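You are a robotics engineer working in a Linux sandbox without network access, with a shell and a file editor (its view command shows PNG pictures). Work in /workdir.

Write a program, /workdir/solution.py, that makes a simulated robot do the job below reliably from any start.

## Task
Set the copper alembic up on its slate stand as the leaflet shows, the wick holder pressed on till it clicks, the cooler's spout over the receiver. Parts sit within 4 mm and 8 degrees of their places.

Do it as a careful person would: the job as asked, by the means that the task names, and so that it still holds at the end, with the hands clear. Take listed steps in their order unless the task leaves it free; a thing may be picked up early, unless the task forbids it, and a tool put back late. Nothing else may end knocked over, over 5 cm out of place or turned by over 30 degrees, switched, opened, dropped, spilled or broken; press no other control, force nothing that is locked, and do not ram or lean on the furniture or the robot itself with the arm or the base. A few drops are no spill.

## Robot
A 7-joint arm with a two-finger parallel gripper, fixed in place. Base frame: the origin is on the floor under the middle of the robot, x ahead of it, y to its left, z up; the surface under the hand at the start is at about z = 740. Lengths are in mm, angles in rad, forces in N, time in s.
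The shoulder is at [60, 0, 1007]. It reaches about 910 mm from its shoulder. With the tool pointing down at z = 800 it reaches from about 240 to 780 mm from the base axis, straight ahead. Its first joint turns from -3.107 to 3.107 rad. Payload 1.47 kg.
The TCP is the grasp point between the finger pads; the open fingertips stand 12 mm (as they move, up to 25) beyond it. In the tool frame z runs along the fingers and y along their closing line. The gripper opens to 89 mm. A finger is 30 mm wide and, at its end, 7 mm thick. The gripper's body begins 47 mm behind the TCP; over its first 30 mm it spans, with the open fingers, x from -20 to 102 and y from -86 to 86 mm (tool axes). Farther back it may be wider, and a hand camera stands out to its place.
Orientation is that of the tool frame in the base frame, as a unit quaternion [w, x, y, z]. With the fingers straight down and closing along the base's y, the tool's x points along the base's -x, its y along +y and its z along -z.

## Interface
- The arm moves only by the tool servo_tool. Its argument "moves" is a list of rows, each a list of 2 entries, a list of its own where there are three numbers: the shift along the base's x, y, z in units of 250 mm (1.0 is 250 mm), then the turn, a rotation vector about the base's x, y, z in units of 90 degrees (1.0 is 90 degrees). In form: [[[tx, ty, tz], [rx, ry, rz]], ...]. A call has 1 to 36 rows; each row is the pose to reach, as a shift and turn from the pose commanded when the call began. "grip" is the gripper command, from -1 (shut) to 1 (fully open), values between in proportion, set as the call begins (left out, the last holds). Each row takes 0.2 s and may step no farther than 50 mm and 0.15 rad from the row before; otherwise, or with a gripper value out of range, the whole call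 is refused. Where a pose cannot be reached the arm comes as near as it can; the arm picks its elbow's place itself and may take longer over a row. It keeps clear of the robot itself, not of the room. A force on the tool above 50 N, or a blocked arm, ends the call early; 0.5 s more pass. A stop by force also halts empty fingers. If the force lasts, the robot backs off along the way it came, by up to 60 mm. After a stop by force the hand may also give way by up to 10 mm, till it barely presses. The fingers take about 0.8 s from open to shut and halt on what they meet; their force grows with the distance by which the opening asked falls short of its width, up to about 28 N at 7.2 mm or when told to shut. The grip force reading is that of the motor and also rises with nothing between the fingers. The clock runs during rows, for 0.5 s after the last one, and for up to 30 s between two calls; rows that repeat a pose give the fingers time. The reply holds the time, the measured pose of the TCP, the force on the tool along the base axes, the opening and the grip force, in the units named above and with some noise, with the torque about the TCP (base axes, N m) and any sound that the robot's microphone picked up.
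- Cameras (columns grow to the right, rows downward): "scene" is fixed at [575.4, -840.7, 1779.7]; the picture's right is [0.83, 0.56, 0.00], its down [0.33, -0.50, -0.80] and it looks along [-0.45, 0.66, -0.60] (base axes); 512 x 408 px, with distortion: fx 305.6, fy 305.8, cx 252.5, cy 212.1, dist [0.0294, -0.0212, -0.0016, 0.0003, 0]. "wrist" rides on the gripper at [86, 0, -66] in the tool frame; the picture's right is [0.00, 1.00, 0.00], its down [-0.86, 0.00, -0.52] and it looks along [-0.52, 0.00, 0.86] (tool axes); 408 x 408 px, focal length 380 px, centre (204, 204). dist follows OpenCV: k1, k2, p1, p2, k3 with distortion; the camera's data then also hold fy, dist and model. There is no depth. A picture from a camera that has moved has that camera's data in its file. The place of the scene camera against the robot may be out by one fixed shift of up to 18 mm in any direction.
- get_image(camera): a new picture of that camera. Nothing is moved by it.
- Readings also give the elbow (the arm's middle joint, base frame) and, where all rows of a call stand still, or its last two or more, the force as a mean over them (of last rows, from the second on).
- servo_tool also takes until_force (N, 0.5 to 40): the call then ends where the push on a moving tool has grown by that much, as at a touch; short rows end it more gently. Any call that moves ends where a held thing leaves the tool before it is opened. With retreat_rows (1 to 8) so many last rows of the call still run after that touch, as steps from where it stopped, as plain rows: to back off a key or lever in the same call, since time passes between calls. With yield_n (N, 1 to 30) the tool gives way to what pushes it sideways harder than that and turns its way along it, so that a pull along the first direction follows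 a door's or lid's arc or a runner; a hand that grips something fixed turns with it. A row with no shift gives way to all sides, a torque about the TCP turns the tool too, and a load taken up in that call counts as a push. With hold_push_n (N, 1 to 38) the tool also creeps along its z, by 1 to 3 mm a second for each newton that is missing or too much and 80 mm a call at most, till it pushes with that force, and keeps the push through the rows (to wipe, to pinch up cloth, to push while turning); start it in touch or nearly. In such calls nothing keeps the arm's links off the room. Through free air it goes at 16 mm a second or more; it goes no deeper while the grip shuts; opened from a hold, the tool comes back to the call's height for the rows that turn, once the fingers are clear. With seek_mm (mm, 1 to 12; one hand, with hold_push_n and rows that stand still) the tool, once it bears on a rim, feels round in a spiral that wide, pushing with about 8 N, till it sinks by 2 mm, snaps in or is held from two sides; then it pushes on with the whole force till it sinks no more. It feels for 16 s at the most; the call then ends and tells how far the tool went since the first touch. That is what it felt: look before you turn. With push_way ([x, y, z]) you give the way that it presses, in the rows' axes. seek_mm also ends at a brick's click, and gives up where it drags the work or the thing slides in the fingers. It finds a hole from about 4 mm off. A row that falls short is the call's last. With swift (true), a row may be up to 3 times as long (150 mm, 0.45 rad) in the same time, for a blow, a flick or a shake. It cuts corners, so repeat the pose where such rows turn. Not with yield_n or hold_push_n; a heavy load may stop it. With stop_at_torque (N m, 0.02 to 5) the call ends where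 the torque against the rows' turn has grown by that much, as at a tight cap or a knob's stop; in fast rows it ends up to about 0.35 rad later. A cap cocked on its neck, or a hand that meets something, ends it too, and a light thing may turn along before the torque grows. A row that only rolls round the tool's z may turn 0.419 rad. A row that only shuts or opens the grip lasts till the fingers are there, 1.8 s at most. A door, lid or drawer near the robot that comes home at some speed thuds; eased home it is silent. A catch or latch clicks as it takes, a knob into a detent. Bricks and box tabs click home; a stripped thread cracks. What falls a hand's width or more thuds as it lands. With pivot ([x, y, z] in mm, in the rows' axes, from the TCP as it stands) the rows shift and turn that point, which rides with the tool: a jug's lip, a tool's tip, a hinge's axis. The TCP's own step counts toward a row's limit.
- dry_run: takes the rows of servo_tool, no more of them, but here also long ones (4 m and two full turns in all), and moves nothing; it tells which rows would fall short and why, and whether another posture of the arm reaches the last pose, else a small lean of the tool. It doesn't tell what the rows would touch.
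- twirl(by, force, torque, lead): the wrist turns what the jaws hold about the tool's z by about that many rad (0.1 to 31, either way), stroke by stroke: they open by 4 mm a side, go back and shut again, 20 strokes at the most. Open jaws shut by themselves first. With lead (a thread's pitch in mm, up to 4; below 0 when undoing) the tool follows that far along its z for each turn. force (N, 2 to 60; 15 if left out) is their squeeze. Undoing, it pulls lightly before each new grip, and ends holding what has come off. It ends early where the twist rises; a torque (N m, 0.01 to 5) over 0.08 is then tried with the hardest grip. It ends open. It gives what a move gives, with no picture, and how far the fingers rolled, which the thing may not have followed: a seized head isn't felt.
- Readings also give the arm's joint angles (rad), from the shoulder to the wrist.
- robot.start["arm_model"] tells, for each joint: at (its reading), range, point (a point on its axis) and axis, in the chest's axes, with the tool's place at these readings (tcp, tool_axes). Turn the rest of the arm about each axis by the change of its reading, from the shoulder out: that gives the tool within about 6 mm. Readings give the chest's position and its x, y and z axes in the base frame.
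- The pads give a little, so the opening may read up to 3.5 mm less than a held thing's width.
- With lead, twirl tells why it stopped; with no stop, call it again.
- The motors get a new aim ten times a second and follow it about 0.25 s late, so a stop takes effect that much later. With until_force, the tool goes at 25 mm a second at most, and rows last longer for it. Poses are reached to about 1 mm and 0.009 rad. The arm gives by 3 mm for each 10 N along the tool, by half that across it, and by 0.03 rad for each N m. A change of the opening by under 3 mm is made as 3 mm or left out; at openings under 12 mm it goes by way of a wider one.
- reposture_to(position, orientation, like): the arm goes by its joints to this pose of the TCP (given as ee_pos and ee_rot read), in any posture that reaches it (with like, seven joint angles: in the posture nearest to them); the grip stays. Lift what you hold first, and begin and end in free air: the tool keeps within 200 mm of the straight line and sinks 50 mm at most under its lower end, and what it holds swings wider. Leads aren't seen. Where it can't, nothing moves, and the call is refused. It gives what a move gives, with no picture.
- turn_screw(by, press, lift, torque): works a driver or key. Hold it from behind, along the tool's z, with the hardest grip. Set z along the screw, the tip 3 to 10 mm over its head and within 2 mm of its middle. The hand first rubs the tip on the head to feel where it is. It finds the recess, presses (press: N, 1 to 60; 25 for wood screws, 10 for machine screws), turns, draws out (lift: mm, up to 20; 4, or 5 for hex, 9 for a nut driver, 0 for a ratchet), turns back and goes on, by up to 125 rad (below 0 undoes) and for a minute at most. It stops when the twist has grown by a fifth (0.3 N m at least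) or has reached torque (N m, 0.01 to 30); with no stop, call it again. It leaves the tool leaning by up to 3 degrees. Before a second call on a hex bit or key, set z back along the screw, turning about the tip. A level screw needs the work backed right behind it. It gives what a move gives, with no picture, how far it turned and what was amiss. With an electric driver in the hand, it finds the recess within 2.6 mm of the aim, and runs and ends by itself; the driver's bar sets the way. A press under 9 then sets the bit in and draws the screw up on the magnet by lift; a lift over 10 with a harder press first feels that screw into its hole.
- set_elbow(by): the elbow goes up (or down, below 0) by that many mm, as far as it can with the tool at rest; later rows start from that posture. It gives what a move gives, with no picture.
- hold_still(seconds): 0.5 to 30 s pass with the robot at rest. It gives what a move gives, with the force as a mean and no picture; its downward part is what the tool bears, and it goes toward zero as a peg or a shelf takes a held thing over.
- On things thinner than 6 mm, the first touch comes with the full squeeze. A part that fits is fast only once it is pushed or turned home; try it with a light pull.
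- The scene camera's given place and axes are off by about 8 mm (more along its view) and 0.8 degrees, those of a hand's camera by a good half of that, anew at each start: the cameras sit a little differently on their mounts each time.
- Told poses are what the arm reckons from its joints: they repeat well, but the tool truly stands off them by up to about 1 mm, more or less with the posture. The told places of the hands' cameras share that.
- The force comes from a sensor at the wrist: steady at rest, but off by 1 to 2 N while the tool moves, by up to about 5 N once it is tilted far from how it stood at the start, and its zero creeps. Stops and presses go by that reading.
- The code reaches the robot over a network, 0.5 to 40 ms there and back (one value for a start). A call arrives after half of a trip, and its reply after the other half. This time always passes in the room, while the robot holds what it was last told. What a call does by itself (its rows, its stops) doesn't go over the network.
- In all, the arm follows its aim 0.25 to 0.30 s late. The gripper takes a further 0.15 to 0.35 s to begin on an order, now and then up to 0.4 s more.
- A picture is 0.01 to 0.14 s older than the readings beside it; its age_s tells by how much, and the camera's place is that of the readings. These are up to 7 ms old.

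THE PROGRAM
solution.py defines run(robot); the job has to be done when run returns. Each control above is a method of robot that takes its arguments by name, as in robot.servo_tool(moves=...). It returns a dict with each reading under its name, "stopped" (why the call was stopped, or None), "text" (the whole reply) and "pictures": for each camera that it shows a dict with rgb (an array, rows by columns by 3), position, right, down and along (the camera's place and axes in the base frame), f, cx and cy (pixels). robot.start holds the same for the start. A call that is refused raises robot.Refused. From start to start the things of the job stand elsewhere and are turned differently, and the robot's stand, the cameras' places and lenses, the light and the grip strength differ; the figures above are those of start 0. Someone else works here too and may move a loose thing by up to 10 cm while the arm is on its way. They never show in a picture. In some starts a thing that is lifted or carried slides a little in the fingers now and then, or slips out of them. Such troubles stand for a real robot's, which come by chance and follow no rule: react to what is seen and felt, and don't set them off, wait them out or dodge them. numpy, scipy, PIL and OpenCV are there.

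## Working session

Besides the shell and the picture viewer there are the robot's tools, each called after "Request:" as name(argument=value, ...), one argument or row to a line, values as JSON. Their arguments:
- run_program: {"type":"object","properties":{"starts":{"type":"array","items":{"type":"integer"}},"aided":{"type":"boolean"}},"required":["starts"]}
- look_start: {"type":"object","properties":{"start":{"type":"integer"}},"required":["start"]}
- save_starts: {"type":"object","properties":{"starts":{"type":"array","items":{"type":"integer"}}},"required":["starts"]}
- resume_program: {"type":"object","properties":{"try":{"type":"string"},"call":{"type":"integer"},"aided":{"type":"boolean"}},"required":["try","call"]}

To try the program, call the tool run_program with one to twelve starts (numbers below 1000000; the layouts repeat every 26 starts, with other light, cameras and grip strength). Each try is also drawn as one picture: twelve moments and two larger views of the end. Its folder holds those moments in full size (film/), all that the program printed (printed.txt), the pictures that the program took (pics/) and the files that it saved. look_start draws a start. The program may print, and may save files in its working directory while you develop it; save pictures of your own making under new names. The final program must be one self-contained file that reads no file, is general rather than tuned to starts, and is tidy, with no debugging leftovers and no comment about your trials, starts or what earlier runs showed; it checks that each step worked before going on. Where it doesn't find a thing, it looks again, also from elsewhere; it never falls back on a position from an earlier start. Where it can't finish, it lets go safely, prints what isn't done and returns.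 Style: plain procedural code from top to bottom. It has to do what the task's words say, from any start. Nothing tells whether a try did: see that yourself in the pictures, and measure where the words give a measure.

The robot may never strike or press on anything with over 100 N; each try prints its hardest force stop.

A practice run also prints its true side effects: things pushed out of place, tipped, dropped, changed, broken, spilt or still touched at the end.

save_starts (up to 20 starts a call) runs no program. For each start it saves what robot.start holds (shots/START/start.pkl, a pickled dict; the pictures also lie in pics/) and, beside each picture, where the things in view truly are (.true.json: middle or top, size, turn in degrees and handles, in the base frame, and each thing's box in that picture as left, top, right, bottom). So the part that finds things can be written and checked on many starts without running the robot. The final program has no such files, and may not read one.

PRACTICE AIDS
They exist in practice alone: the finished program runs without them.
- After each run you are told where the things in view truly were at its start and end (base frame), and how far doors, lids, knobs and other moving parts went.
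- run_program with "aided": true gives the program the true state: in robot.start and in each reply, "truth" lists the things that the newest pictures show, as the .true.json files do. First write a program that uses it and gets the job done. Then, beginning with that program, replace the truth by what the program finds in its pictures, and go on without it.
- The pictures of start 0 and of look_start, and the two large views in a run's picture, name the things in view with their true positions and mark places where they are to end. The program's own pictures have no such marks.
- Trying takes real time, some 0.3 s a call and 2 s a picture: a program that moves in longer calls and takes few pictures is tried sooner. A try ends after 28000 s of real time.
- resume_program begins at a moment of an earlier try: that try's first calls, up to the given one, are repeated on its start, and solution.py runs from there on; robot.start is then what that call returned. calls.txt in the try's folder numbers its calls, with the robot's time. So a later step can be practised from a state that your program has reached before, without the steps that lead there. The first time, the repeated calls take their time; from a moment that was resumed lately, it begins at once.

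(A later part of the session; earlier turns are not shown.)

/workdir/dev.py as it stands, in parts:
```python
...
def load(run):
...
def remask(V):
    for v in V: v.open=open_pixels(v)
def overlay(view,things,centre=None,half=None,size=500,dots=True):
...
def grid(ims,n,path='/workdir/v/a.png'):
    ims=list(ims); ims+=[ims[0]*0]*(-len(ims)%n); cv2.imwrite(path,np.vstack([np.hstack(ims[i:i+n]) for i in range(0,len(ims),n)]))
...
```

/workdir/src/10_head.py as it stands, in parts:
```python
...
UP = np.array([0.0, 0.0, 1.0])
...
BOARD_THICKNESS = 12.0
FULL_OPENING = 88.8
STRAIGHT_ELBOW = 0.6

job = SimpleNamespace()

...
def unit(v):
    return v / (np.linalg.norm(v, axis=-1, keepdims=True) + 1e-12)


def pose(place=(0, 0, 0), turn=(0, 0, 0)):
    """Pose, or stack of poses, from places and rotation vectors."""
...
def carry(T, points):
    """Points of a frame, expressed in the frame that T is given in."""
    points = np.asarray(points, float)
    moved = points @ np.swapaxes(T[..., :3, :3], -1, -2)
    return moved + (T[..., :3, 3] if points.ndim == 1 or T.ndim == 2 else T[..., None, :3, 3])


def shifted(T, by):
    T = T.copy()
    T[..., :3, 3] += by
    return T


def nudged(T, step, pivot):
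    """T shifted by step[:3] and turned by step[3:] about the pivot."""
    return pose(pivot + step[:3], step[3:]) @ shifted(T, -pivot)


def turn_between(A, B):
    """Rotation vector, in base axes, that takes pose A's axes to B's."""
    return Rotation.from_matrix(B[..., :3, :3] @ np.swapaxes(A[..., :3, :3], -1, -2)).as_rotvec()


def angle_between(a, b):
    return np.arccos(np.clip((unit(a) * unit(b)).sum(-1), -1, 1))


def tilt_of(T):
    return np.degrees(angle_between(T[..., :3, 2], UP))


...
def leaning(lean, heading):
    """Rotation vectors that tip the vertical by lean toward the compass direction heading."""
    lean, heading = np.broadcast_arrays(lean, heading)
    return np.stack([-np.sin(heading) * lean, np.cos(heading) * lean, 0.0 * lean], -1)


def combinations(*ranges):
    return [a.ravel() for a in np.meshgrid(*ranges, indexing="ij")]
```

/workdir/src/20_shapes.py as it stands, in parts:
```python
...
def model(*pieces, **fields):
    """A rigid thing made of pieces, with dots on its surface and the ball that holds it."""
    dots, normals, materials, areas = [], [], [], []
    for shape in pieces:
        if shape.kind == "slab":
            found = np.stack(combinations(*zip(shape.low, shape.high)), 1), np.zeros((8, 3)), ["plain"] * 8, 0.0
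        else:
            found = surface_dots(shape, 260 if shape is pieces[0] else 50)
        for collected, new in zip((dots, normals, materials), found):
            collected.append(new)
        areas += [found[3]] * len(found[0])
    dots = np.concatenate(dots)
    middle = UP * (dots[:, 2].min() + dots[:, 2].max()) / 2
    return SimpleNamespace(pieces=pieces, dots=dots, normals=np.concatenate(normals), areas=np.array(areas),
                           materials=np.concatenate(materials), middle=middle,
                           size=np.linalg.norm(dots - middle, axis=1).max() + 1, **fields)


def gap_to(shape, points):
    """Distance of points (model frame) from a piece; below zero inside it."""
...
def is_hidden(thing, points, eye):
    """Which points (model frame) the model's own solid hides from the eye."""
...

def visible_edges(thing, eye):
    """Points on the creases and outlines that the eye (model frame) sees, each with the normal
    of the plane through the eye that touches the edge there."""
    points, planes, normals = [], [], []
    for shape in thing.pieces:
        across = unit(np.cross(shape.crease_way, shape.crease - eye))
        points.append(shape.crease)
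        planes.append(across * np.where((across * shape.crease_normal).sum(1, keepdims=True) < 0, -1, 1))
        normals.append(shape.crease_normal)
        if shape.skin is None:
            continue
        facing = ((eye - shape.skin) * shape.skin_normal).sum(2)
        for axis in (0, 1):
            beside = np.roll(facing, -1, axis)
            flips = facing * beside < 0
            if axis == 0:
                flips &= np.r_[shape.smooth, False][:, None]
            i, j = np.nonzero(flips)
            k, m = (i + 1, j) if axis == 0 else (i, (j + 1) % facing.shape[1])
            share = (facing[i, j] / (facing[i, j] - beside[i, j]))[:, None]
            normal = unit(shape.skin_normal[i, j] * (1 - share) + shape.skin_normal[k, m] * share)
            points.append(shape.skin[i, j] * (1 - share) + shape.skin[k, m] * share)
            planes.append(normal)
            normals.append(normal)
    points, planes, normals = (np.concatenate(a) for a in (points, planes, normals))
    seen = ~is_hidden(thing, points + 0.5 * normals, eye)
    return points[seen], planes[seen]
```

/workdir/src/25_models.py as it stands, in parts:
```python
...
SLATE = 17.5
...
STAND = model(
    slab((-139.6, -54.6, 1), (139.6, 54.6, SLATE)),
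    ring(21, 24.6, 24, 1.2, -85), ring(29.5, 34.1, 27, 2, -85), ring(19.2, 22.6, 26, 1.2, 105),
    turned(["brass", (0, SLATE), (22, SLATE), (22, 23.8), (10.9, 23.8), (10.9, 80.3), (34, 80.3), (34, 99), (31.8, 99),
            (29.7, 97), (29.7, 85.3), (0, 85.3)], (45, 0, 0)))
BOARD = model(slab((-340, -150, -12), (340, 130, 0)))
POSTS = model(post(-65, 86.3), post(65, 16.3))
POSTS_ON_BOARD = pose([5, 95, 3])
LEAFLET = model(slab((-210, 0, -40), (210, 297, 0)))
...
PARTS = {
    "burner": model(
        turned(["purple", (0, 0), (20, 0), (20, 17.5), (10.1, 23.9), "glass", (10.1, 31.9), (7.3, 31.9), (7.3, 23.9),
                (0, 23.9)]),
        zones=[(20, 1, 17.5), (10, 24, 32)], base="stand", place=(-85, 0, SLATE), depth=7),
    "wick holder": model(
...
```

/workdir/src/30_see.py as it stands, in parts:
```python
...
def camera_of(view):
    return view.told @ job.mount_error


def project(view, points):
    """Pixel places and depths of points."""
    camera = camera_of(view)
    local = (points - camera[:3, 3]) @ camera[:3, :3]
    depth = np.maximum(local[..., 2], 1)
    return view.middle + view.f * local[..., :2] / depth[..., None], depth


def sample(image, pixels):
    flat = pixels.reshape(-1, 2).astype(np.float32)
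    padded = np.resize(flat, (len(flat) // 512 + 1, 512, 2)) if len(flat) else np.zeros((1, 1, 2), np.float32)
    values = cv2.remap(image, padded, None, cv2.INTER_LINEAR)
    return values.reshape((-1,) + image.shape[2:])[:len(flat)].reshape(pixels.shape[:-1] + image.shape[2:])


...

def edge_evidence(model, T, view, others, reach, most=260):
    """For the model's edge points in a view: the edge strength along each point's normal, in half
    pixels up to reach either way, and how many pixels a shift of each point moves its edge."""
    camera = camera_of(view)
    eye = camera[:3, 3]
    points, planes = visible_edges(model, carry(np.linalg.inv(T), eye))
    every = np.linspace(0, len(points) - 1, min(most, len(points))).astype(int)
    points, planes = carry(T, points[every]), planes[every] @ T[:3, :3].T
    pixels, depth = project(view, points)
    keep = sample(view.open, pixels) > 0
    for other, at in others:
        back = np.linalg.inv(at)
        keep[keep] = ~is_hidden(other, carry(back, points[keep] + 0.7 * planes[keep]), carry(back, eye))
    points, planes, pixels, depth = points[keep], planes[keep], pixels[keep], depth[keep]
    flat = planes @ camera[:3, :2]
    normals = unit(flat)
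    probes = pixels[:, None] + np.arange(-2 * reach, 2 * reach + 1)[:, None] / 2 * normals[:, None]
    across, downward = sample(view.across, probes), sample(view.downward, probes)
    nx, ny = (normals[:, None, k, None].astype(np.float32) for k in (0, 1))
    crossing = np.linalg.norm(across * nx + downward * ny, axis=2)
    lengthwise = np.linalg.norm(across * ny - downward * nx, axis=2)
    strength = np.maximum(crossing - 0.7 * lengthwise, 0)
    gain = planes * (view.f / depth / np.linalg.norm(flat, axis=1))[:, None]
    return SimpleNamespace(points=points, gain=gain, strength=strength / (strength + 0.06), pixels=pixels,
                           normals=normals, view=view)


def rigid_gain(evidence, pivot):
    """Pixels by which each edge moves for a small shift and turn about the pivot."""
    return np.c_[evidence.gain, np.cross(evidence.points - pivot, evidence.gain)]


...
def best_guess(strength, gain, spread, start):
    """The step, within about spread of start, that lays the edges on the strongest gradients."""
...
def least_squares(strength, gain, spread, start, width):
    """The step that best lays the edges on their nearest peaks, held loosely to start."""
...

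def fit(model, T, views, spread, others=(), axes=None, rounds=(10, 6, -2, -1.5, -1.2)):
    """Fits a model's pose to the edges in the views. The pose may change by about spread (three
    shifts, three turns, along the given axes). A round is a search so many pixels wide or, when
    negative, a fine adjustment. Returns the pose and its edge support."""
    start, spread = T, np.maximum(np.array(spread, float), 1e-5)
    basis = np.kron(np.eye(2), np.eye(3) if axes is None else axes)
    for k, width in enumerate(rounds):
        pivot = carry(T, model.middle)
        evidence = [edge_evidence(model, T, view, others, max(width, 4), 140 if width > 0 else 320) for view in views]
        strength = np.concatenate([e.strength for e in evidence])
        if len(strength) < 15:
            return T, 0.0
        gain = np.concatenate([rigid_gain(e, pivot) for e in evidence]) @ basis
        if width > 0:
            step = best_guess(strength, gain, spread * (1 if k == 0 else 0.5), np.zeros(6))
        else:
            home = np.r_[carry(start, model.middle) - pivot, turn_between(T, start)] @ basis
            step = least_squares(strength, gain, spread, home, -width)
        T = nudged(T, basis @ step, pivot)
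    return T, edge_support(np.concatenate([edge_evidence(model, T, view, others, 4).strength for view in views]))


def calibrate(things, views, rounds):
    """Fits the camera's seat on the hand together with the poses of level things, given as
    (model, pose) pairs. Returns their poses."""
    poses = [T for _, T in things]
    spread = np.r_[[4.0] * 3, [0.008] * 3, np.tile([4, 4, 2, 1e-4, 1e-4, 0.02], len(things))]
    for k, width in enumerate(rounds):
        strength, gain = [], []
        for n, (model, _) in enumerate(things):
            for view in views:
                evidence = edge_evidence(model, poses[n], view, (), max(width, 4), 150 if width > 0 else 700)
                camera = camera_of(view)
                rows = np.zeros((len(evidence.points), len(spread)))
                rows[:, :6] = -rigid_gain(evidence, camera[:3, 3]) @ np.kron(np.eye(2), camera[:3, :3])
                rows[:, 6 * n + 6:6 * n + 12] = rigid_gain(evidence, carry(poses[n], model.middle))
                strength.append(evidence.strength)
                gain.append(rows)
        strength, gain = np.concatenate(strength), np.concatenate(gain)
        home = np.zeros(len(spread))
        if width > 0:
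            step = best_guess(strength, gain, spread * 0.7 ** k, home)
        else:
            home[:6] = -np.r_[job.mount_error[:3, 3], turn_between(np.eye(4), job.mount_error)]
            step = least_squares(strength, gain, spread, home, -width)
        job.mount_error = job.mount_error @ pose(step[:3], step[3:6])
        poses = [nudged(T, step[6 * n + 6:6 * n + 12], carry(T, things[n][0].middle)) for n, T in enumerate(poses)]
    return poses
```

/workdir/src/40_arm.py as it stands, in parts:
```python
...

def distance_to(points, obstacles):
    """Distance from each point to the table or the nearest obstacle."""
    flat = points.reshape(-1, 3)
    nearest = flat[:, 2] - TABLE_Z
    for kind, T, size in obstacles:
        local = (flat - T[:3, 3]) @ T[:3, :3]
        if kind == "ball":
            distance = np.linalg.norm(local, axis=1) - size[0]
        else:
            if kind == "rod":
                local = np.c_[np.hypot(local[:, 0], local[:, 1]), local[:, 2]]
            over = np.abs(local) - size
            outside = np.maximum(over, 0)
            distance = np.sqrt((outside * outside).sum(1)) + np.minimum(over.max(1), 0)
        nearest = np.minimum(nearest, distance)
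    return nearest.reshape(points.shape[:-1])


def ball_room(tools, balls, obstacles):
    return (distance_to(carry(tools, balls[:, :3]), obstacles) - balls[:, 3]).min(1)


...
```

```bash
cd /workdir && cat > /tmp/a.py <<'E'
exec(open('/workdir/dev.py').read())
GT=pickle.load(open('v/gt.pkl','rb'))
cols={'copper':(0,0,255),'brass':(0,200,255),'purple':(255,0,200),'blue':(255,100,0),'black':(120,120,120),'wood':(60,120,160),'table':(0,200,0),'slate':(255,255,0),'paper':(255,255,255)}
ims=[];ims2=[];DATA={}
rng=np.random.default_rng(0)
for run,g in GT.items():
    V,T=load(run); job.mount_error=g['me']; remask(V); C={k:[] for k in cols}
    things=[(PARTS[n],g[n]) for n in PARTS]+[(STAND,g['stand']),(POSTS,g['stand']@POSTS_ON_BOARD)]
    for v in V:
        if v.name not in('survey','stand'): continue
        eye=camera_of(v)[:3,3]; rgb=cv2.GaussianBlur(v.rgb,(0,0),.8)
        def add(k,P,skip=None):
            keep=sample(v.open,project(v,P)[0])>0
            for m,X in things:
                if m is not skip and keep.any(): b=np.linalg.inv(X); keep[keep]=~is_hidden(m,carry(b,P[keep]),carry(b,eye))
            C[k].append(sample(rgb,project(v,P[keep])[0]))
        for n,m in PARTS.items():
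            if n in('pipe',) or (n=='herb insert' and '21' in run): continue
            P=carry(g[n],m.dots); f=((m.normals@g[n][:3,:3].T)*unit(eye-P)).sum(1)>.35
            for k in cols:
                if (f&(m.materials==k)).any(): add(k,P[f&(m.materials==k)],m)
        add('wood',carry(g['stand'],rng.uniform([-335,-145,0],[335,125,0],(100,3))+[0,0,.1]))
        add('slate',carry(g['stand'],np.c_[rng.uniform(-135,135,50),rng.choice([-45,45],50),[19]*50]))
        P=rng.uniform([-420,-190,-12],[420,170,-12],(300,3)); add('table',carry(g['stand'],P[(abs(P[:,0])>350)|(abs(P[:,1]+10)>150)]))
        add('paper',carry(g['leaflet'],rng.uniform([-200,5,0],[200,290,0],(100,3))))
    C={k:np.concatenate(c) for k,c in C.items()}; DATA[run]=C
    im=np.zeros((450,500,3),'u1'); im2=im.copy(); print(run)
    for k in ['copper','black','purple','brass','blue','paper','wood','table','slate']:
        c=C[k]; l=np.log(c+.03); a,b=l[:,0]-l[:,1],l[:,1]-l[:,2]; L=l.mean(1)
        print('   %7s'%k,len(c),'a',np.percentile(a,[10,50,90]),'b',np.percentile(b,[10,50,90]),'L',np.percentile(L,[10,50,90]))
        for x,y,z in list(zip(a,b,L))[::max(1,len(a)//700)]: cv2.circle(im,(int(180+200*x),int(290-200*y)),1,cols[k],-1)
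    ims.append(im)
grid(ims,4); pickle.dump(DATA,open('v/colours.pkl','wb'))
E
time python3 /tmp/a.py
```

```text
009_start6
    copper 1782 a [0.6  0.86 1.32] b [0.44 0.76 1.02] L [-2.36 -1.57 -1.01]
     black 530 a [0.27 0.39 0.47] b [0.18 0.36 0.49] L [-2.97 -2.48 -1.48]
    purple 561 a [0.17 0.32 0.4 ] b [-0.41 -0.04  0.32] L [-1.19 -0.86 -0.59]
     brass 631 a [0.23 0.53 0.67] b [0.27 0.87 1.16] L [-1.78 -1.39 -0.41]
      blue 87 a [0.11 0.21 0.3 ] b [-0.14  0.02  0.26] L [-1.7  -1.46 -1.11]
     paper 141 a [0.12 0.23 0.71] b [0.16 0.18 0.44] L [-1.51 -0.44 -0.11]
      wood 509 a [0.35 0.36 0.4 ] b [0.41 0.44 0.47] L [-1.08 -0.63 -0.42]
     table 354 a [0.12 0.13 0.22] b [0.2  0.24 0.27] L [-0.97 -0.58 -0.33]
     slate 405 a [0.2  0.21 0.24] b [0.08 0.1  0.12] L [-1.73 -1.32 -1.  ]
010_start21
    copper 1944 a [0.44 0.73 1.17] b [0.39 0.69 0.92] L [-2.32 -1.41 -0.82]
     black 393 a [-0.03  0.13  0.24] b [0.06 0.15 0.31] L [-2.64 -2.37 -1.73]
    purple 535 a [0.06 0.18 0.25] b [-0.44 -0.23  0.14] L [-0.74 -0.56 -0.4 ]
     brass 846 a [0.18 0.34 0.51] b [0.42 0.79 1.06] L [-1.77 -1.25 -0.8 ]
      blue 68 a [-0.25 -0.1   0.06] b [-0.36 -0.19 -0.01] L [-1.26 -1.09 -0.82]
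     paper 74 a [0.04 0.06 0.15] b [0.05 0.07 0.14] L [-0.93 -0.14 -0.03]
      wood 491 a [0.18 0.21 0.26] b [0.3  0.34 0.42] L [-0.79 -0.46 -0.28]
     table 362 a [-0.04 -0.02  0.03] b [0.12 0.15 0.21] L [-0.65 -0.35 -0.24]
     slate 409 a [0.05 0.06 0.09] b [-0.01  0.01  0.05] L [-1.35 -1.07 -0.87]
010_start24
    copper 1829 a [0.46 0.7  1.09] b [0.46 0.73 1.  ] L [-2.31 -1.45 -0.98]
     black 421 a [-0.02  0.12  0.23] b [0.07 0.22 0.36] L [-3.15 -2.66 -1.91]
    purple 547 a [-0.03  0.16  0.2 ] b [-0.4  -0.19  0.2 ] L [-1.07 -0.74 -0.57]
     brass 809 a [0.05 0.36 0.52] b [0.34 0.84 1.15] L [-1.56 -1.16 -0.22]
      blue 77 a [-0.16 -0.05  0.06] b [-0.26 -0.13  0.11] L [-1.51 -1.32 -1.06]
     paper 83 a [0.02 0.05 0.2 ] b [0.11 0.13 0.2 ] L [-1.42 -0.17 -0.04]
      wood 536 a [0.18 0.2  0.23] b [0.38 0.41 0.44] L [-0.82 -0.48 -0.33]
     table 328 a [-0.04 -0.03 -0.02] b [0.2  0.22 0.25] L [-0.77 -0.43 -0.27]
     slate 418 a [0.03 0.05 0.06] b [0.06 0.07 0.09] L [-1.47 -1.13 -0.92]
010_start7
    copper 1775 a [0.43 0.68 1.11] b [0.39 0.69 0.93] L [-2.54 -1.56 -0.91]
     black 542 a [0.07 0.2  0.26] b [0.14 0.3  0.41] L [-3.11 -2.64 -1.65]
    purple 642 a [0.02 0.16 0.2 ] b [-0.3  -0.17  0.17] L [-1.18 -0.96 -0.73]
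     brass 860 a [0.05 0.35 0.49] b [0.25 0.81 1.21] L [-1.86 -1.38 -0.31]
      blue 52 a [-0.26 -0.16  0.05] b [-0.37 -0.21  0.1 ] L [-1.54 -1.25 -0.87]
     paper 84 a [0.   0.06 0.18] b [0.07 0.14 0.22] L [-1.21 -0.1  -0.  ]
      wood 524 a [0.21 0.23 0.24] b [0.39 0.41 0.44] L [-1.06 -0.73 -0.55]
     table 372 a [-0.03 -0.02  0.  ] b [0.22 0.23 0.28] L [-0.94 -0.58 -0.34]
     slate 391 a [0.03 0.04 0.06] b [0.05 0.06 0.08] L [-1.68 -1.34 -1.16]
010_start18
    copper 1894 a [0.42 0.66 0.94] b [0.45 0.68 0.91] L [-2.17 -1.52 -1.  ]
     black 298 a [-0.07  0.08  0.19] b [0.06 0.19 0.33] L [-3.24 -2.59 -1.32]
    purple 536 a [-0.02  0.12  0.15] b [-0.39 -0.26  0.08] L [-1.18 -0.89 -0.65]
     brass 705 a [0.14 0.33 0.52] b [0.33 0.8  1.16] L [-1.94 -1.42 -0.76]
      blue 79 a [-0.2  -0.07  0.03] b [-0.34 -0.17  0.08] L [-1.49 -1.32 -1.02]
     paper 90 a [0.01 0.02 0.33] b [0.07 0.09 0.28] L [-1.47 -0.38 -0.19]
      wood 465 a [0.15 0.17 0.2 ] b [0.33 0.35 0.38] L [-1.02 -0.62 -0.41]
     table 391 a [-0.08 -0.07 -0.07] b [0.15 0.16 0.18] L [-0.86 -0.52 -0.33]
     slate 404 a [-0.    0.    0.02] b [-0.    0.01  0.02] L [-1.6  -1.25 -1.04]
010_start2
    copper 1794 a [0.39 0.66 1.02] b [0.41 0.68 0.93] L [-2.31 -1.47 -0.82]
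     black 538 a [0.05 0.14 0.19] b [0.11 0.27 0.34] L [-3.05 -2.47 -1.56]
    purple 508 a [0.   0.11 0.17] b [-0.46 -0.25  0.19] L [-1.17 -0.87 -0.62]
     brass 774 a [0.04 0.31 0.45] b [0.35 0.73 1.04] L [-1.58 -1.08 -0.21]
      blue 59 a [-0.45 -0.37 -0.23] b [-0.52 -0.45 -0.26] L [-1.19 -0.87 -0.66]
     paper 38 a [-0.    0.01  0.54] b [0.06 0.08 0.37] L [-1.14 -0.18 -0.02]
      wood 481 a [0.14 0.15 0.18] b [0.31 0.34 0.37] L [-1.02 -0.59 -0.38]
     table 370 a [-0.09 -0.08 -0.08] b [0.14 0.16 0.18] L [-0.73 -0.47 -0.31]
     slate 394 a [-0.02 -0.01  0.  ] b [-0.01 -0.    0.01] L [-1.51 -1.17 -1.  ]
010_start13
    copper 1755 a [0.46 0.72 1.23] b [0.35 0.7  0.96] L [-2.57 -1.6  -0.98]
     black 485 a [-0.04  0.11  0.2 ] b [0.09 0.21 0.34] L [-3.15 -2.62 -1.54]
    purple 596 a [-0.04  0.13  0.17] b [-0.44 -0.26  0.11] L [-1.2  -0.85 -0.63]
     brass 708 a [0.23 0.34 0.54] b [0.45 0.81 1.1 ] L [-1.9  -1.48 -0.67]
      blue 90 a [-0.25 -0.14 -0.  ] b [-0.36 -0.24  0.02] L [-1.64 -1.5  -1.25]
     paper 80 a [0.02 0.03 0.21] b [0.07 0.09 0.22] L [-1.49 -0.27 -0.09]
      wood 472 a [0.16 0.18 0.21] b [0.33 0.36 0.38] L [-1.   -0.61 -0.39]
     table 386 a [-0.07 -0.06 -0.06] b [0.15 0.17 0.19] L [-0.79 -0.5  -0.33]
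     slate 405 a [0.   0.01 0.03] b [0.   0.01 0.03] L [-1.6  -1.27 -0.98]
real	0m2.820s
user	0m2.722s
sys	0m0.295s
```

View /workdir/v/a.png

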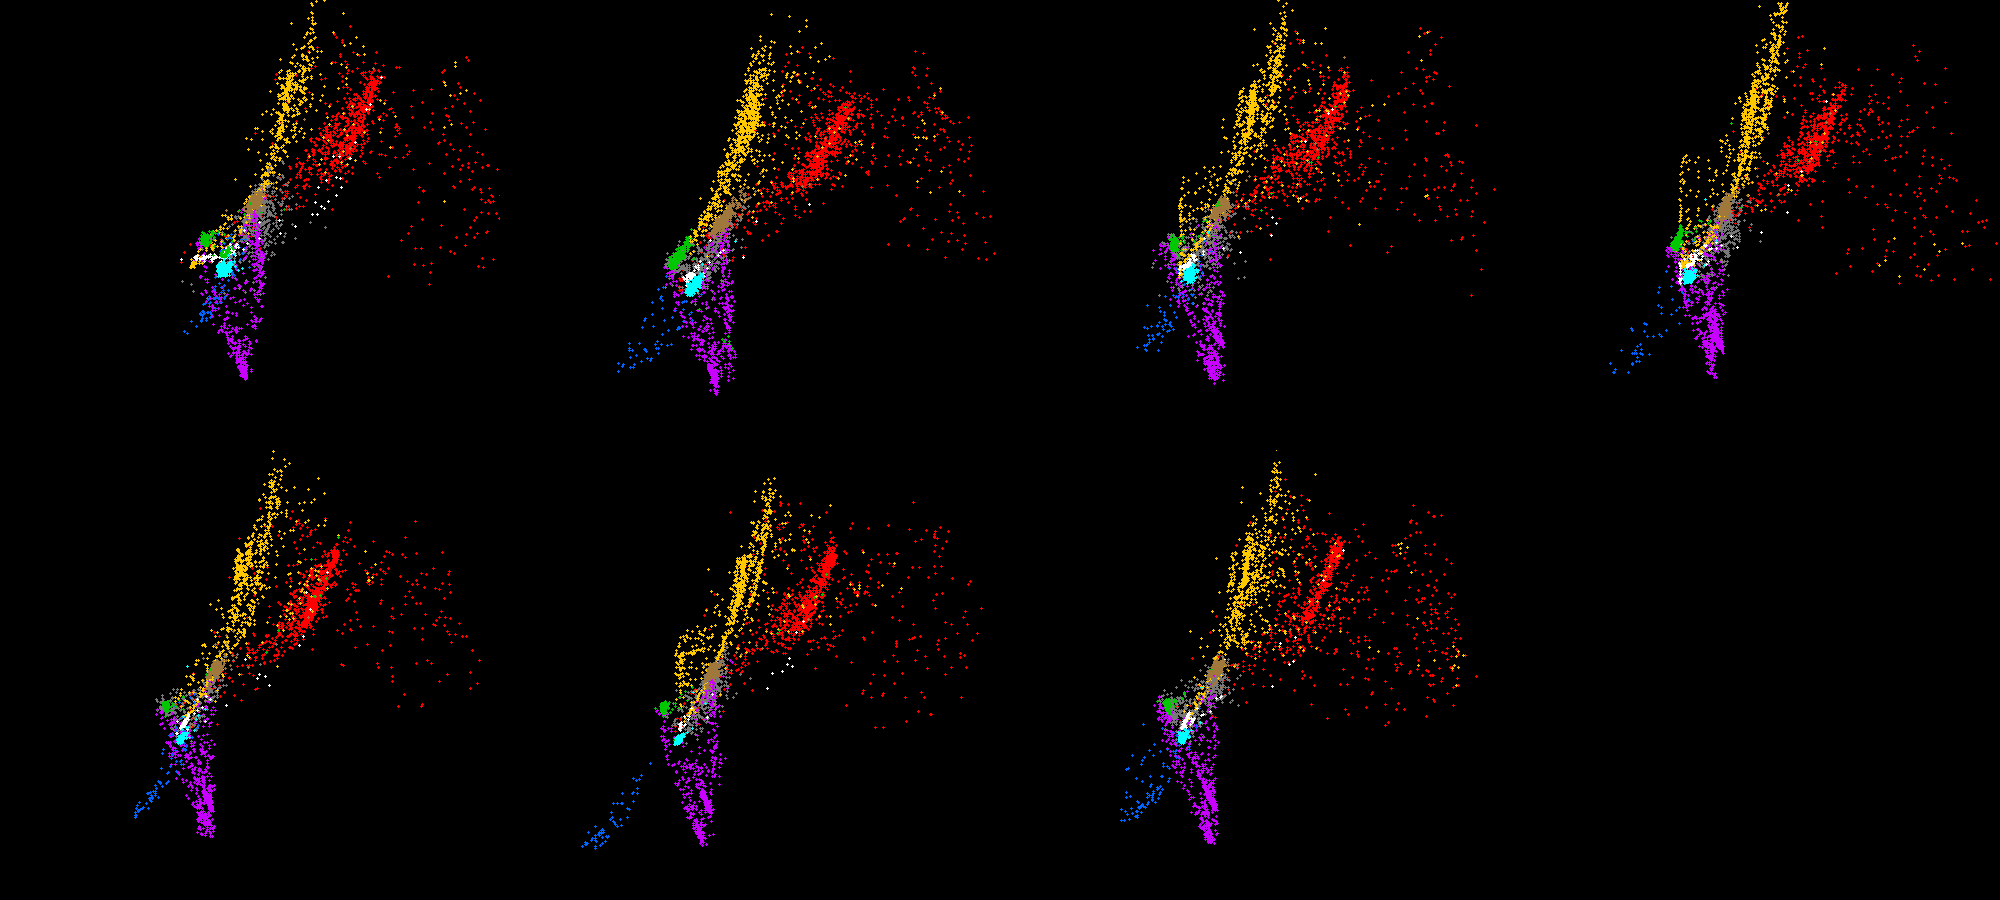

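```bash
cd /workdir && python3 - <<'E'
s=open('src/30_see.py').read()
s=s.replace("def edge_evidence(model,","def edge_evidence(thing,").replace("visible_edges(model,","visible_edges(thing,").replace("def fit(model,","def fit(thing,").replace("model.middle","thing.middle").replace("edge_evidence(model,","edge_evidence(thing,")
i=s.index("def calibrate(")
s=s[:i]+'''def calibrate(sightings, rounds):
    """Fits the camera's seat on the hand together with the poses of things that stood still, each given as
    (model, pose, views, spread). Returns their poses."""
    poses = [T for _, T, _, _ in sightings]
    spread = np.maximum(np.concatenate([[4, 4, 9, 0.008, 0.008, 0.008]] + [s[3] for s in sightings]), 1e-4)
    for k, width in enumerate(rounds):
        strength, gain, home = [], [], np.zeros(len(spread))
        for n, (thing, start, views, _) in enumerate(sightings):
            pivot, own = carry(poses[n], thing.middle), slice(6 * n + 6, 6 * n + 12)
            home[own] = np.r_[carry(start, thing.middle) - pivot, turn_between(poses[n], start)]
            for view in views:
                evidence = edge_evidence(thing, poses[n], view, (), max(width, 4), 150 if width > 0 else 500)
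                camera = camera_of(view)
                rows = np.zeros((len(evidence.points), len(spread)))
                rows[:, :6] = -rigid_gain(evidence, camera[:3, 3]) @ np.kron(np.eye(2), camera[:3, :3])
                rows[:, own] = rigid_gain(evidence, pivot)
                strength.append(evidence.strength)
                gain.append(rows)
        strength, gain = np.concatenate(strength), np.concatenate(gain)
        if width > 0:
            step = best_guess(strength, gain, spread * 0.7 ** k, 0 * home)
        else:
            home[:6] = -np.r_[job.mount_error[:3, 3], turn_between(np.eye(4), job.mount_error)]
            step = least_squares(strength, gain, spread, home, -width)
        job.mount_error = job.mount_error @ pose(step[:3], step[3:6])
        poses = [nudged(T, step[6 * n + 6:6 * n + 12], carry(T, sightings[n][0].middle)) for n, T in enumerate(poses)]
    return poses
'''
open('src/30_see.py','w').write(s)
s=open('src/20_shapes.py').read()
s=s.replace('''    return SimpleNamespace(pieces=pieces, dots=dots, normals=np.concatenate(normals), areas=np.array(areas),
                           materials=np.concatenate(materials), middle=middle,
''','''    colours = np.array([COLOURS.index(m) if m in COLOURS else -1 for m in np.concatenate(materials)])
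    return SimpleNamespace(pieces=pieces, dots=dots, normals=np.concatenate(normals), areas=np.array(areas),
                           colours=colours, colour=np.bincount(colours + 1, minlength=2)[1:].argmax(), middle=middle,
''')
open('src/20_shapes.py','w').write(s)
s=open('src/10_head.py').read()
s=s.replace("STRAIGHT_ELBOW = 0.6\n",'STRAIGHT_ELBOW = 0.6\nCOLOURS = ["copper", "brass", "purple", "blue", "black"]\n')
open('src/10_head.py','w').write(s)
E
cat > src/35_find.py <<'E'
# ---------------------------------------------------------------- finding things

def others_than(*names):
    """The things, as (model, pose), whose places are known."""
    return [(THINGS[name], T) for name, T in job.poses.items() if name not in names]


def hiders(name):
    """The known things that may stand between the camera and the named one."""
    return others_than(name, job.held, "board", "leaflet")


def soft_step(value, width):
    return np.clip(value / width, -1, 1)


def colour_maps(view):
    """For each of COLOURS, from -1 to 1, how much each pixel looks like it; the slate counts as grey."""
    rgb = cv2.GaussianBlur(view.rgb, (0, 0), 0.6)
    level = np.log(rgb / job.slate_colour + 0.1)
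    red, yellow = level[..., 0] - level[..., 1], level[..., 1] - level[..., 2]
    coppery = red - 0.45 * yellow
    glare = np.where(rgb[..., 1] > 0.92, 0, -1)
    maps = [np.maximum(glare, np.minimum(soft_step(coppery - 0.12, 0.06), soft_step(red - 0.27, 0.06))),
            np.maximum(glare, np.minimum(soft_step(0.2 - coppery, 0.06), soft_step(yellow - 0.5, 0.08))),
            np.minimum(soft_step(-yellow - 0.02, 0.1), soft_step(red + 0.01, 0.04)).clip(-0.7),
            np.minimum(soft_step(-yellow - 0.03, 0.06), soft_step(-red - 0.02, 0.04)).clip(-0.6),
            np.minimum(soft_step(-0.55 - level.mean(2), 0.15), soft_step(0.33 - red, 0.06))]
    return (np.stack(maps, -1) * view.open[..., None]).astype(np.float16)


def outline_mask(view, things):
    """1 on the pixels that the round pieces of the things cover."""
    mask = np.zeros(view.rgb.shape[:2], np.uint8)
    for thing, T in things:
        pixel, depth = project(view, carry(T, thing.middle))
        if np.abs(pixel - view.middle).max() > 260 + 1.5 * view.f * thing.size / depth:
            continue
        for shape in thing.pieces:
            if shape.skin is not None:
                pixels, depth = project(view, carry(T, shape.skin))
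                for row in range(0, len(pixels) - 1, 3):
                    if depth[row:row + 4].min() > 20:
                        hull = cv2.convexHull(np.rint(pixels[row:row + 4].reshape(-1, 2)).astype(np.int32))
                        cv2.fillConvexPoly(mask, hull, 1)
    return cv2.dilate(mask, np.ones((3, 3), np.uint8))


def blank_out(views, things):
    """Takes the pixels that the things explain out of the views' colour maps."""
    for view in views:
        view.colours[outline_mask(view, things) > 0] = 0


def colour_match(thing, poses, views, every=1):
    """For each pose: the area, per view, over which the thing's colours are seen where it would show them,
    less the area where they are not; and that as a share of all it would show."""
    used = np.flatnonzero(thing.colours >= 0)[::every]
    colours = thing.colours[used]
    weights = thing.areas[used] * every * np.where(colours == thing.colour, 1, 2)
    dots = carry(poses, thing.dots[used]).astype(np.float32)
    area, shown = np.zeros((2, len(poses)))
    for view in views:
        toward = unit(camera_of(view)[:3, 3] - carry(poses, thing.middle))
        facing = np.maximum(np.einsum("hi,hij->hj", toward, poses[:, :3, :3]) @ thing.normals[used].T, 0) * weights
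        pixels = np.clip(project(view, dots)[0] + 0.5, 0, len(view.rgb) - 1).astype(int)
        values = view.colours[pixels[..., 1], pixels[..., 0], colours]
        area += (facing * values).sum(1)
        shown += (facing * np.where(values == 0, 0.25, 1)).sum(1)
    return area / len(views), area / (shown + 1e-6)


def ground_under(points):
    """Height of the table, board or slate under the points."""
    local = carry(np.linalg.inv(job.poses["stand"]), points)
    height = np.full(points.shape[:-1], -BOARD_THICKNESS)
    for shape in (BOARD.pieces[0], STAND.pieces[0]):
        height[((local[..., :2] > shape.low[:2]) & (local[..., :2] < shape.high[:2])).all(-1)] = shape.high[2]
    return height + job.poses["stand"][2, 3]


def resting_poses(thing, guesses):
    """Poses on the ground from rows of (x, y of the middle, and two components of the lean)."""
    zero = np.zeros((len(guesses), 1))
    poses = pose(np.c_[guesses[:, :2], zero], np.c_[guesses[:, 2:], zero]) @ pose(-thing.middle)
    dots = carry(poses, thing.dots[:260:2])
    return shifted(poses, (ground_under(dots) - dots[..., 2]).max(1)[:, None] * UP)


def views_of(point, views, margin, most):
    """The nearest views that show the point well inside their open pixels."""
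    ranked = []
    for view in views:
        pixels, depth = project(view, point + margin * np.r_[np.eye(3), -np.eye(3)])
        share = sample(view.open, pixels).mean()
        if share > 0.6 and depth.min() > 30:
            ranked.append((depth.mean() / share ** 2, len(ranked), view))
    return [view for _, _, view in sorted(ranked)[:most]]


def colour_spots(colour, views, centre, reach):
    """Places around the centre where the views agree on a colour a little above the ground."""
    x, y = combinations(*[np.arange(-r, r + 1, 5.0) for r in reach])
    shape = (len(np.unique(x)), -1)
    ground = carry(centre, np.c_[x, y, 0 * x])
    ground[:, 2] = ground_under(ground)
    votes, seen = np.zeros((2, 2, len(x)))
    for view in views:
        found = cv2.GaussianBlur(np.maximum(view.colours[..., colour].astype(np.float32), 0), (0, 0), 4)
        clear = cv2.GaussianBlur(np.abs(view.colours).max(2).astype(np.float32), (0, 0), 4)
        for k, height in enumerate((12, 28)):
            pixels = project(view, ground + height * UP)[0]
            votes[k] += np.sqrt(sample(found, pixels))
            seen[k] += sample(clear, pixels)
    share = cv2.GaussianBlur((votes / (seen + 0.7)).max(0).reshape(shape), (0, 0), 2)
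    peaks = np.flatnonzero((share == ndimage.maximum_filter(share, 9)) & (share > 0.12))
    return ground[peaks[np.argsort(-share.ravel()[peaks])][:9]]


def colour_poses(thing, spot, views):
    """The few differently turned resting poses near the spot that match the colours best, with their areas."""
    leans = [(0, 0)] + [(lean, heading) for lean, count in ((25, 7), (58, 11), (90, 14), (118, 11), (180, 1))
                        for heading in np.arange(count) * 360 / count]
    leans = leaning(*np.radians(leans).T)[:, :2]
    i, x, y = combinations(np.arange(len(leans)), *[np.linspace(-0.45, 0.45, 5) * min(thing.size, 45)] * 2)
    guesses = np.c_[spot[0] + x, spot[1] + y, leans[i]]
    area = colour_match(thing, resting_poses(thing, guesses), views, 3)[0].reshape(len(leans), -1)
    guesses = guesses.reshape(len(leans), -1, 4)[np.arange(len(leans)), area.argmax(1)]
    chosen = [0]
    axes = pose(turn=np.c_[leans, 0 * leans[:, 0]])[:, :3, 2]
    for k in np.argsort(-area.max(1)):
        if len(chosen) < 5 and angle_between(axes[chosen], axes[k]).min() > (0.3 if len(chosen) == 1 else 0.75):
            chosen.append(k)
    guesses, random = guesses[chosen], np.random.default_rng(0)
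    for scale in (1.0, 0.7, 0.45, 0.3):
        tries = guesses[:, None] + random.normal(size=(len(guesses), 40, 4)) * [5, 5, 0.2, 0.2] * scale
        tries[:, 0], tries[0, :, 2:] = guesses, 0
        area = colour_match(thing, resting_poses(thing, tries.reshape(-1, 4)), views, 2)[0].reshape(len(guesses), -1)
        guesses = np.take_along_axis(tries, np.argsort(-area)[:, :3, None], 1).mean(1)
    return resting_poses(thing, guesses), area.max(1)


def judge(name, T, views, spread, **options):
    """Fits a part's pose from T; returns it with its merit, which is about 1 where the part truly is."""
    thing = THINGS[name]
    T, support = fit(thing, T, views, spread, hiders(name), **options)
    return T, 1.8 * support + 0.35 * colour_match(thing, T[None], views)[1][0]


def with_spout_found(T, views):
    """The cooler's pose turned about its axis to where the pictures show the spout."""
    poses = T @ pose(turn=np.radians(np.arange(0, 360, 3))[:, None] * UP)
    return poses[colour_match(SPOUT, poses, views)[0].argmax()]


def settle_pose(name, T, views):
    """The best edge fit from a rough pose; an upright guess stays upright."""
    if name == "cooler":
        T = with_spout_found(T, views)
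    lean = 0.14 if tilt_of(T) > 1 else 0.02
    return judge(name, T, views, [4, 4, 2, lean, lean, 0.1], rounds=(9, 5, -2, -1.5))


def find_parts(names, views, centre, reach):
    """Searches the views for the named parts around a centre pose and notes the poses of those it finds."""
    for name in names:
        job.poses.pop(name, None)
    for view in views:
        view.colours = colour_maps(view)
    blank_out(views, others_than(job.held))
    for colour in dict.fromkeys(PARTS[name].colour for name in names):
        tried = []
        for _ in range(3):
            wanted = [name for name in names if PARTS[name].colour == colour and name not in job.poses]
            spots = [spot for spot in (colour_spots(colour, views, centre, reach) if wanted else [])
                     if all(np.linalg.norm(spot - old) > 8 for old in tried)]
            tried += spots
            offers = [offer for spot in spots for offer in offers_at(spot, wanted, views)]
            for merit, name, T in sorted(offers, key=lambda offer: -offer[0]):
                overlap = distance_to(carry(T, PARTS[name].dots), others_than(job.held)) < -5
                if merit > LIKELY and name not in job.poses and overlap.mean() < 0.1:
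                    job.poses[name] = T
                    blank_out(views, [(PARTS[name], T)])


def offers_at(spot, names, views):
    """(merit, name, pose) for those of the parts that may be at the spot."""
    views = views_of(spot + 20 * UP, views, 28, 5)
    if len(views) < 2:
        return []
    guesses = [(area / max(PARTS[name].plain_area, area), area, name, T) for name in names
               for T, area in zip(*colour_poses(PARTS[name], spot, views))]
    offers = []
    for share, area, name, T in guesses:
        best = max(other[1] for other in guesses if other[2] == name)
        if share > 0.08 and area > 0.7 * best:
            T, merit = settle_pose(name, T, views)
            offers.append((merit, name, T))
    return offers
E
cat >> src/25_models.py <<'E'
SPOUT = model(PARTS["cooler"].pieces[1])
THINGS = {"stand": STAND, "board": BOARD, "posts": POSTS, "leaflet": LEAFLET, **PARTS}
LIKELY = 0.6
E
python3 - <<'E'
s=open('/workdir/src/40_arm.py').read()
i=s.index("def distance_to("); j=s.index("def ball_room")
s=s[:i]+'''def distance_to(points, things):
    """Distance from each point to the table or the nearest thing; beyond 60 mm it may be told too small."""
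    flat = points.reshape(-1, 3)
    nearest = flat[:, 2] - job.table
    for thing, T in things:
        local = (flat - T[:3, 3]) @ T[:3, :3]
        rough = np.sqrt(((local - thing.middle) ** 2).sum(1)) - thing.size
        near = np.flatnonzero(rough < nearest)
        far = rough[near] > 100
        nearest[near[far]] = rough[near[far]]
        near = near[~far]
        for shape in thing.pieces if len(near) else ():
            nearest[near] = np.minimum(nearest[near], gap_to(shape, local[near]))
    return nearest.reshape(points.shape[:-1])


'''+s[j:]
open('/workdir/src/40_arm.py','w').write(s)
s=open('/workdir/src/20_shapes.py').read()
s=s.replace("    return SimpleNamespace(pieces=pieces, dots=dots,","    return SimpleNamespace(plain_area=np.array(areas)[colours >= 0].sum() / 4, pieces=pieces, dots=dots,")
open('/workdir/src/20_shapes.py','w').write(s)
E
cat > testfind.py <<'E'
exec(open('/workdir/dev.py').read())
GT=pickle.load(open('v/gt.pkl','rb'))
_o=offers_at; LOG=[]
def offers_at(spot,names,views):
    r=_o(spot,names,views); LOG.extend(r); return r
for run,g in GT.items():
    if sys.argv[1:] and run.split('start')[1] not in sys.argv[1:]: continue
    V,T=load(run); job.mount_error=g['me']; remask(V); S=g['stand']; job.table=S[2,3]-12
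    job.poses={'stand':S,'board':S,'posts':S@POSTS_ON_BOARD,'pipe':g['pipe'],'leaflet':g['leaflet']}
    W=[v for v in V if v.name in('sweep','survey')]
    P=carry(S,np.stack(combinations(np.arange(-130,131,10),[-45,45],[SLATE]),1))
    job.slate_colour=np.median(np.concatenate([sample(v.rgb,project(v,P)[0])[sample(v.open,project(v,P)[0])>0] for v in V if v.name=='stand']),0)
    t=time.time(); LOG.clear(); find_parts([n for n in PARTS if n!='pipe'],W,S,(520,300)); print(run,round(time.time()-t,1),'s',len(LOG),'fits')
    for n,m in PARTS.items():
        if n=='pipe': continue
        err=lambda X:(np.linalg.norm(carry(X,m.middle)-carry(g[n],m.middle)),np.degrees(angle_between(X[:3,2],g[n][:3,2])))
        good=[round(me,2) for me,k,X in LOG if k==n and err(X)[0]<5 and err(X)[1]<10]
        bad=sorted([(round(me,2),*np.round(err(X)).tolist()) for me,k,X in LOG if k==n and not(err(X)[0]<5 and err(X)[1]<10)])[-2:]
        X=job.poses.get(n)
        print('   %12s'%n,'tilt %3d'%tilt_of(g[n]),'MISSING' if X is None else np.round(err(X),1),'good',float(max(good,default=0)),'bad',[[float(x) for x in b] for b in bad], '' if n!='cooler' or X is None else np.degrees(angle_between(X[:3,0],g[n][:3,0])).round())
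E
time python3 testfind.py
```

```text
009_start6 16.0 s 131 fits
         burner tilt   0 MISSING good 0.0 bad [[0.54, 8.0, 130.0], [0.56, 8.0, 125.0]] 
    wick holder tilt   0 [0.8 0.2] good 0.89 bad [[0.6, 1.0, 51.0], [0.62, 2.0, 121.0]] 
          stove tilt   0 MISSING good 0.0 bad [[0.5, 263.0, 173.0], [0.51, 264.0, 1.0]] 
         boiler tilt   0 [1.  0.8] good 1.05 bad [[0.68, 11.0, 96.0], [0.71, 11.0, 89.0]] 
         column tilt   0 [1. 1.] good 0.95 bad [[0.69, 641.0, 79.0], [0.83, 641.0, 90.0]] 
    herb insert tilt  89 [110.3  90. ] good 0.0 bad [[0.7, 110.0, 90.0], [0.72, 110.0, 90.0]] 
           dome tilt   0 [0.8 0.4] good 1.01 bad [[0.71, 179.0, 157.0], [0.73, 186.0, 169.0]] 
       receiver tilt   0 [359.4  39.2] good 0.0 bad [[0.6, 353.0, 37.0], [0.65, 359.0, 39.0]] 
         cooler tilt   0 [1.7 0.3] good 0.97 bad [[0.67, 573.0, 163.0], [0.91, 1.0, 179.0]] 1.0
           coil tilt  90 [3.5 0.1] good 0.9 bad [[0.62, 667.0, 91.0], [0.62, 762.0, 86.0]] 
010_start21 14.4 s 116 fits
         burner tilt   0 [1.  0.2] good 0.7 bad [[0.6, 8.0, 129.0], [0.62, 7.0, 125.0]] 
    wick holder tilt  86 [0.4 3.9] good 0.78 bad [[0.66, 2.0, 57.0], [0.67, 1.0, 79.0]] 
          stove tilt  17 [1.5 0.5] good 0.85 bad [[0.53, 6.0, 16.0], [0.84, 1.0, 180.0]] 
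         boiler tilt   0 [0.2 0.5] good 1.06 bad [[0.7, 11.0, 110.0], [0.73, 10.0, 108.0]] 
         column tilt   0 [0.5 0.9] good 0.89 bad [[0.69, 515.0, 178.0], [0.77, 514.0, 2.0]] 
    herb insert tilt   0 [56.7 29.5] good 0.0 bad [[0.79, 383.0, 0.0], [0.97, 57.0, 30.0]] 
           dome tilt   0 [0.3 0.2] good 1.04 bad [[0.64, 122.0, 163.0], [0.67, 84.0, 139.0]] 
       receiver tilt   0 [  4.1 176.1] good 0.75 bad [[0.41, 202.0, 84.0], [0.77, 4.0, 176.0]] 
         cooler tilt   0 [1.6 0.3] good 0.97 bad [[0.69, 568.0, 164.0], [0.92, 2.0, 179.0]] 0.0
           coil tilt   0 [0.6 0.2] good 0.95 bad [[0.58, 655.0, 121.0], [0.59, 644.0, 1.0]] 
010_start24 15.0 s 137 fits
         burner tilt  34 MISSING good 0.0 bad [[0.57, 9.0, 137.0], [0.6, 3.0, 89.0]] 
    wick holder tilt   0 [0.5 2.8] good 1.01 bad [[0.66, 1.0, 48.0], [0.77, 1.0, 163.0]] 
          stove tilt  20 [0.5 0.4] good 0.99 bad [[0.64, 4.0, 20.0], [0.97, 1.0, 180.0]] 
         boiler tilt 105 [0.3 0.2] good 1.05 bad [[0.72, 8.0, 121.0], [0.78, 9.0, 81.0]] 
         column tilt   0 [0.2 1. ] good 0.96 bad [[0.76, 635.0, 86.0], [0.86, 636.0, 83.0]] 
    herb insert tilt  31 [0.9 0.4] good 1.05 bad [[0.69, 499.0, 31.0], [0.7, 502.0, 57.0]] 
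           dome tilt   0 [0.1 0.1] good 1.1 bad [[0.74, 157.0, 169.0], [0.75, 162.0, 163.0]] 
       receiver tilt   0 MISSING good 0.0 bad [[0.47, 478.0, 94.0], [0.55, 418.0, 108.0]] 
         cooler tilt  12 [0.5 0.1] good 1.04 bad [[0.84, 684.0, 70.0], [1.02, 1.0, 180.0]] 9.0
           coil tilt  91 [0.2 0.7] good 0.99 bad [[0.62, 273.0, 95.0], [0.7, 866.0, 158.0]] 
010_start7 16.9 s 168 fits
         burner tilt  31 [383.9 121.5] good 0.0 bad [[0.62, 384.0, 122.0], [0.64, 396.0, 125.0]] 
    wick holder tilt   0 [0.3 3.6] good 0.89 bad [[0.41, 644.0, 117.0], [0.52, 1.0, 96.0]] 
          stove tilt   0 [0.5 0.2] good 0.77 bad [[0.75, 1.0, 180.0]] 
         boiler tilt   0 [0.3 0.3] good 1.1 bad [[0.79, 7.0, 170.0], [0.79, 13.0, 154.0]] 
         column tilt  59 [652.2 114.6] good 0.85 bad [[0.84, 653.0, 115.0], [0.85, 652.0, 115.0]] 
    herb insert tilt   0 [0.7 0.4] good 1.0 bad [[0.46, 388.0, 61.0], [0.53, 388.0, 25.0]] 
           dome tilt 117 [1.1 0.8] good 1.0 bad [[0.77, 12.0, 71.0], [0.83, 11.0, 69.0]] 
       receiver tilt   0 MISSING good 0.0 bad [[0.53, 189.0, 39.0], [0.57, 192.0, 133.0]] 
         cooler tilt   0 [3.6 0.3] good 0.98 bad [[0.72, 600.0, 163.0], [0.91, 3.0, 178.0]] 0.0
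           coil tilt  90 [2.7 0.4] good 0.97 bad [[0.59, 771.0, 90.0], [0.61, 660.0, 159.0]] 
010_start18 14.0 s 169 fits
         burner tilt  35 [0.5 1.8] good 0.7 bad [[0.61, 17.0, 165.0], [0.63, 4.0, 25.0]] 
    wick holder tilt   0 [2.3 0.2] good 0.95 bad [[0.68, 3.0, 131.0], [0.74, 3.0, 165.0]] 
          stove tilt   0 [1.2 0.8] good 0.81 bad [[0.47, 385.0, 1.0], [0.8, 2.0, 179.0]] 
         boiler tilt   0 [0.4 0.3] good 1.06 bad [[0.78, 3.0, 23.0], [0.83, 5.0, 41.0]] 
         column tilt  93 [1.8 0.4] good 0.89 bad [[0.61, 329.0, 95.0], [0.81, 380.0, 94.0]] 
    herb insert tilt   0 [0.5 0.6] good 0.99 bad [[0.6, 319.0, 0.0], [0.65, 316.0, 90.0]] 
           dome tilt   0 [0.2 0.3] good 1.0 bad [[0.64, 670.0, 90.0], [0.68, 128.0, 168.0]] 
       receiver tilt   0 [  0.6 179.7] good 0.0 bad [[0.7, 1.0, 180.0]] 
         cooler tilt   0 [1.6 0.2] good 1.02 bad [[0.72, 465.0, 2.0], [0.94, 2.0, 179.0]] 0.0
           coil tilt   0 [1.9 0.2] good 0.92 bad [[0.59, 588.0, 0.0], [0.61, 576.0, 39.0]] 
010_start2 12.1 s 113 fits
         burner tilt   0 [0.4 0.3] good 0.76 bad [[0.67, 9.0, 115.0], [0.69, 8.0, 131.0]] 
    wick holder tilt   0 [0.1 0.1] good 0.95 bad [[0.58, 1.0, 85.0], [0.64, 1.0, 45.0]] 
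          stove tilt   0 [0.2 0.5] good 0.97 bad [[0.41, 266.0, 173.0], [0.92, 1.0, 179.0]] 
         boiler tilt   0 [0.1 0.3] good 1.11 bad [[0.76, 9.0, 99.0], [0.77, 6.0, 171.0]] 
         column tilt   0 [0.1 0.5] good 0.92 bad [[0.67, 538.0, 16.0], [0.84, 539.0, 1.0]] 
    herb insert tilt  35 [0.2 0.3] good 1.03 bad [[0.87, 301.0, 35.0], [0.89, 301.0, 34.0]] 
           dome tilt   0 [0.1 0.2] good 1.05 bad [[0.69, 124.0, 164.0], [0.69, 151.0, 148.0]] 
       receiver tilt  91 [1.6 2.3] good 1.02 bad [[0.61, 15.0, 132.0], [0.7, 4.0, 30.0]] 
         cooler tilt   0 [1.4 0.8] good 0.94 bad [[0.72, 407.0, 169.0], [0.81, 1.0, 178.0]] 1.0
           coil tilt   0 [1.2 0.1] good 1.0 bad [[0.59, 539.0, 1.0], [0.59, 631.0, 82.0]] 
010_start13 14.2 s 152 fits
         burner tilt  31 [386.9  95.3] good 0.0 bad [[0.62, 387.0, 95.0], [0.62, 393.0, 125.0]] 
    wick holder tilt   0 [0.3 0.2] good 1.07 bad [[0.77, 1.0, 129.0], [0.85, 1.0, 164.0]] 
          stove tilt   0 [0.7 1.4] good 0.86 bad [[0.51, 290.0, 1.0], [0.84, 2.0, 179.0]] 
         boiler tilt   0 [0.1 0.4] good 1.14 bad [[0.71, 11.0, 104.0], [0.73, 10.0, 98.0]] 
         column tilt   0 [0.5 0.6] good 0.99 bad [[0.78, 363.0, 47.0], [0.79, 529.0, 0.0]] 
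    herb insert tilt   0 [0.1 0.2] good 1.1 bad [[0.69, 391.0, 22.0], [0.74, 3.0, 35.0]] 
           dome tilt 119 [1.6 0.2] good 1.03 bad [[0.72, 357.0, 60.0], [0.97, 4.0, 18.0]] 
       receiver tilt   0 [  1.9 179.6] good 0.88 bad [[0.5, 467.0, 127.0], [0.93, 2.0, 180.0]] 
         cooler tilt   0 [0.8 0.1] good 1.05 bad [[0.73, 553.0, 166.0], [0.97, 1.0, 179.0]] 0.0
           coil tilt   0 [1.3 0. ] good 1.03 bad [[0.66, 97.0, 150.0], [0.8, 730.0, 120.0]] 
real	1m44.208s
user	2m56.027s
sys	0m0.350s
```

```bash
cd /workdir && cat >> dev.py <<'E'
def setup(run):
    g=pickle.load(open('/workdir/v/gt.pkl','rb'))[run]
    V,T=load(run); job.mount_error=g['me']; remask(V); S=g['stand']; job.table=S[2,3]-12
    job.poses={'stand':S,'board':S,'posts':S@POSTS_ON_BOARD,'pipe':g['pipe'],'leaflet':g['leaflet']}
    P=carry(S,np.stack(combinations(np.arange(-130,131,10),[-45,45],[SLATE]),1))
    job.slate_colour=np.median(np.concatenate([sample(v.rgb,project(v,P)[0])[sample(v.open,project(v,P)[0])>0] for v in V if v.name=='stand']),0)
    return V,T,g
def colour_view(v):
    c=np.maximum(colour_maps(v).astype('f4'),0)@np.array([[1,.3,0],[1,1,0],[1,0,1],[0,.4,1],[.5,.5,.5]],'f4')
    return SimpleNamespace(**{**v.__dict__,'rgb':c.clip(0,1)})
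E
cat > /tmp/a.py <<'E'
exec(open('/workdir/dev.py').read())
ims=[]
for run,n in [('009_start6','burner'),('010_start24','burner'),('009_start6','receiver'),('010_start24','receiver'),('010_start7','receiver'),('009_start6','stove'),('009_start6','herb insert')]:
    V,T,g=setup(run); c=carry(g[n],PARTS[n].middle)
    W=views_of(c,[v for v in V if v.name in('sweep','survey')],28,5); print(run,n,len(W),job.slate_colour)
    row=[overlay(x,[],c,45,200) for v in W for x in (v,colour_view(v))]; ims+=row+[row[0]*0]*(10-len(row))
grid(ims,10)
E
python3 /tmp/a.py
```

```text
009_start6 burner 5 [0.27 0.2  0.16]
010_start24 burner 5 [0.29 0.27 0.23]
009_start6 receiver 5 [0.27 0.2  0.16]
010_start24 receiver 5 [0.29 0.27 0.23]
010_start7 receiver 5 [0.22 0.2  0.16]
009_start6 stove 5 [0.27 0.2  0.16]
009_start6 herb insert 5 [0.27 0.2  0.16]
```

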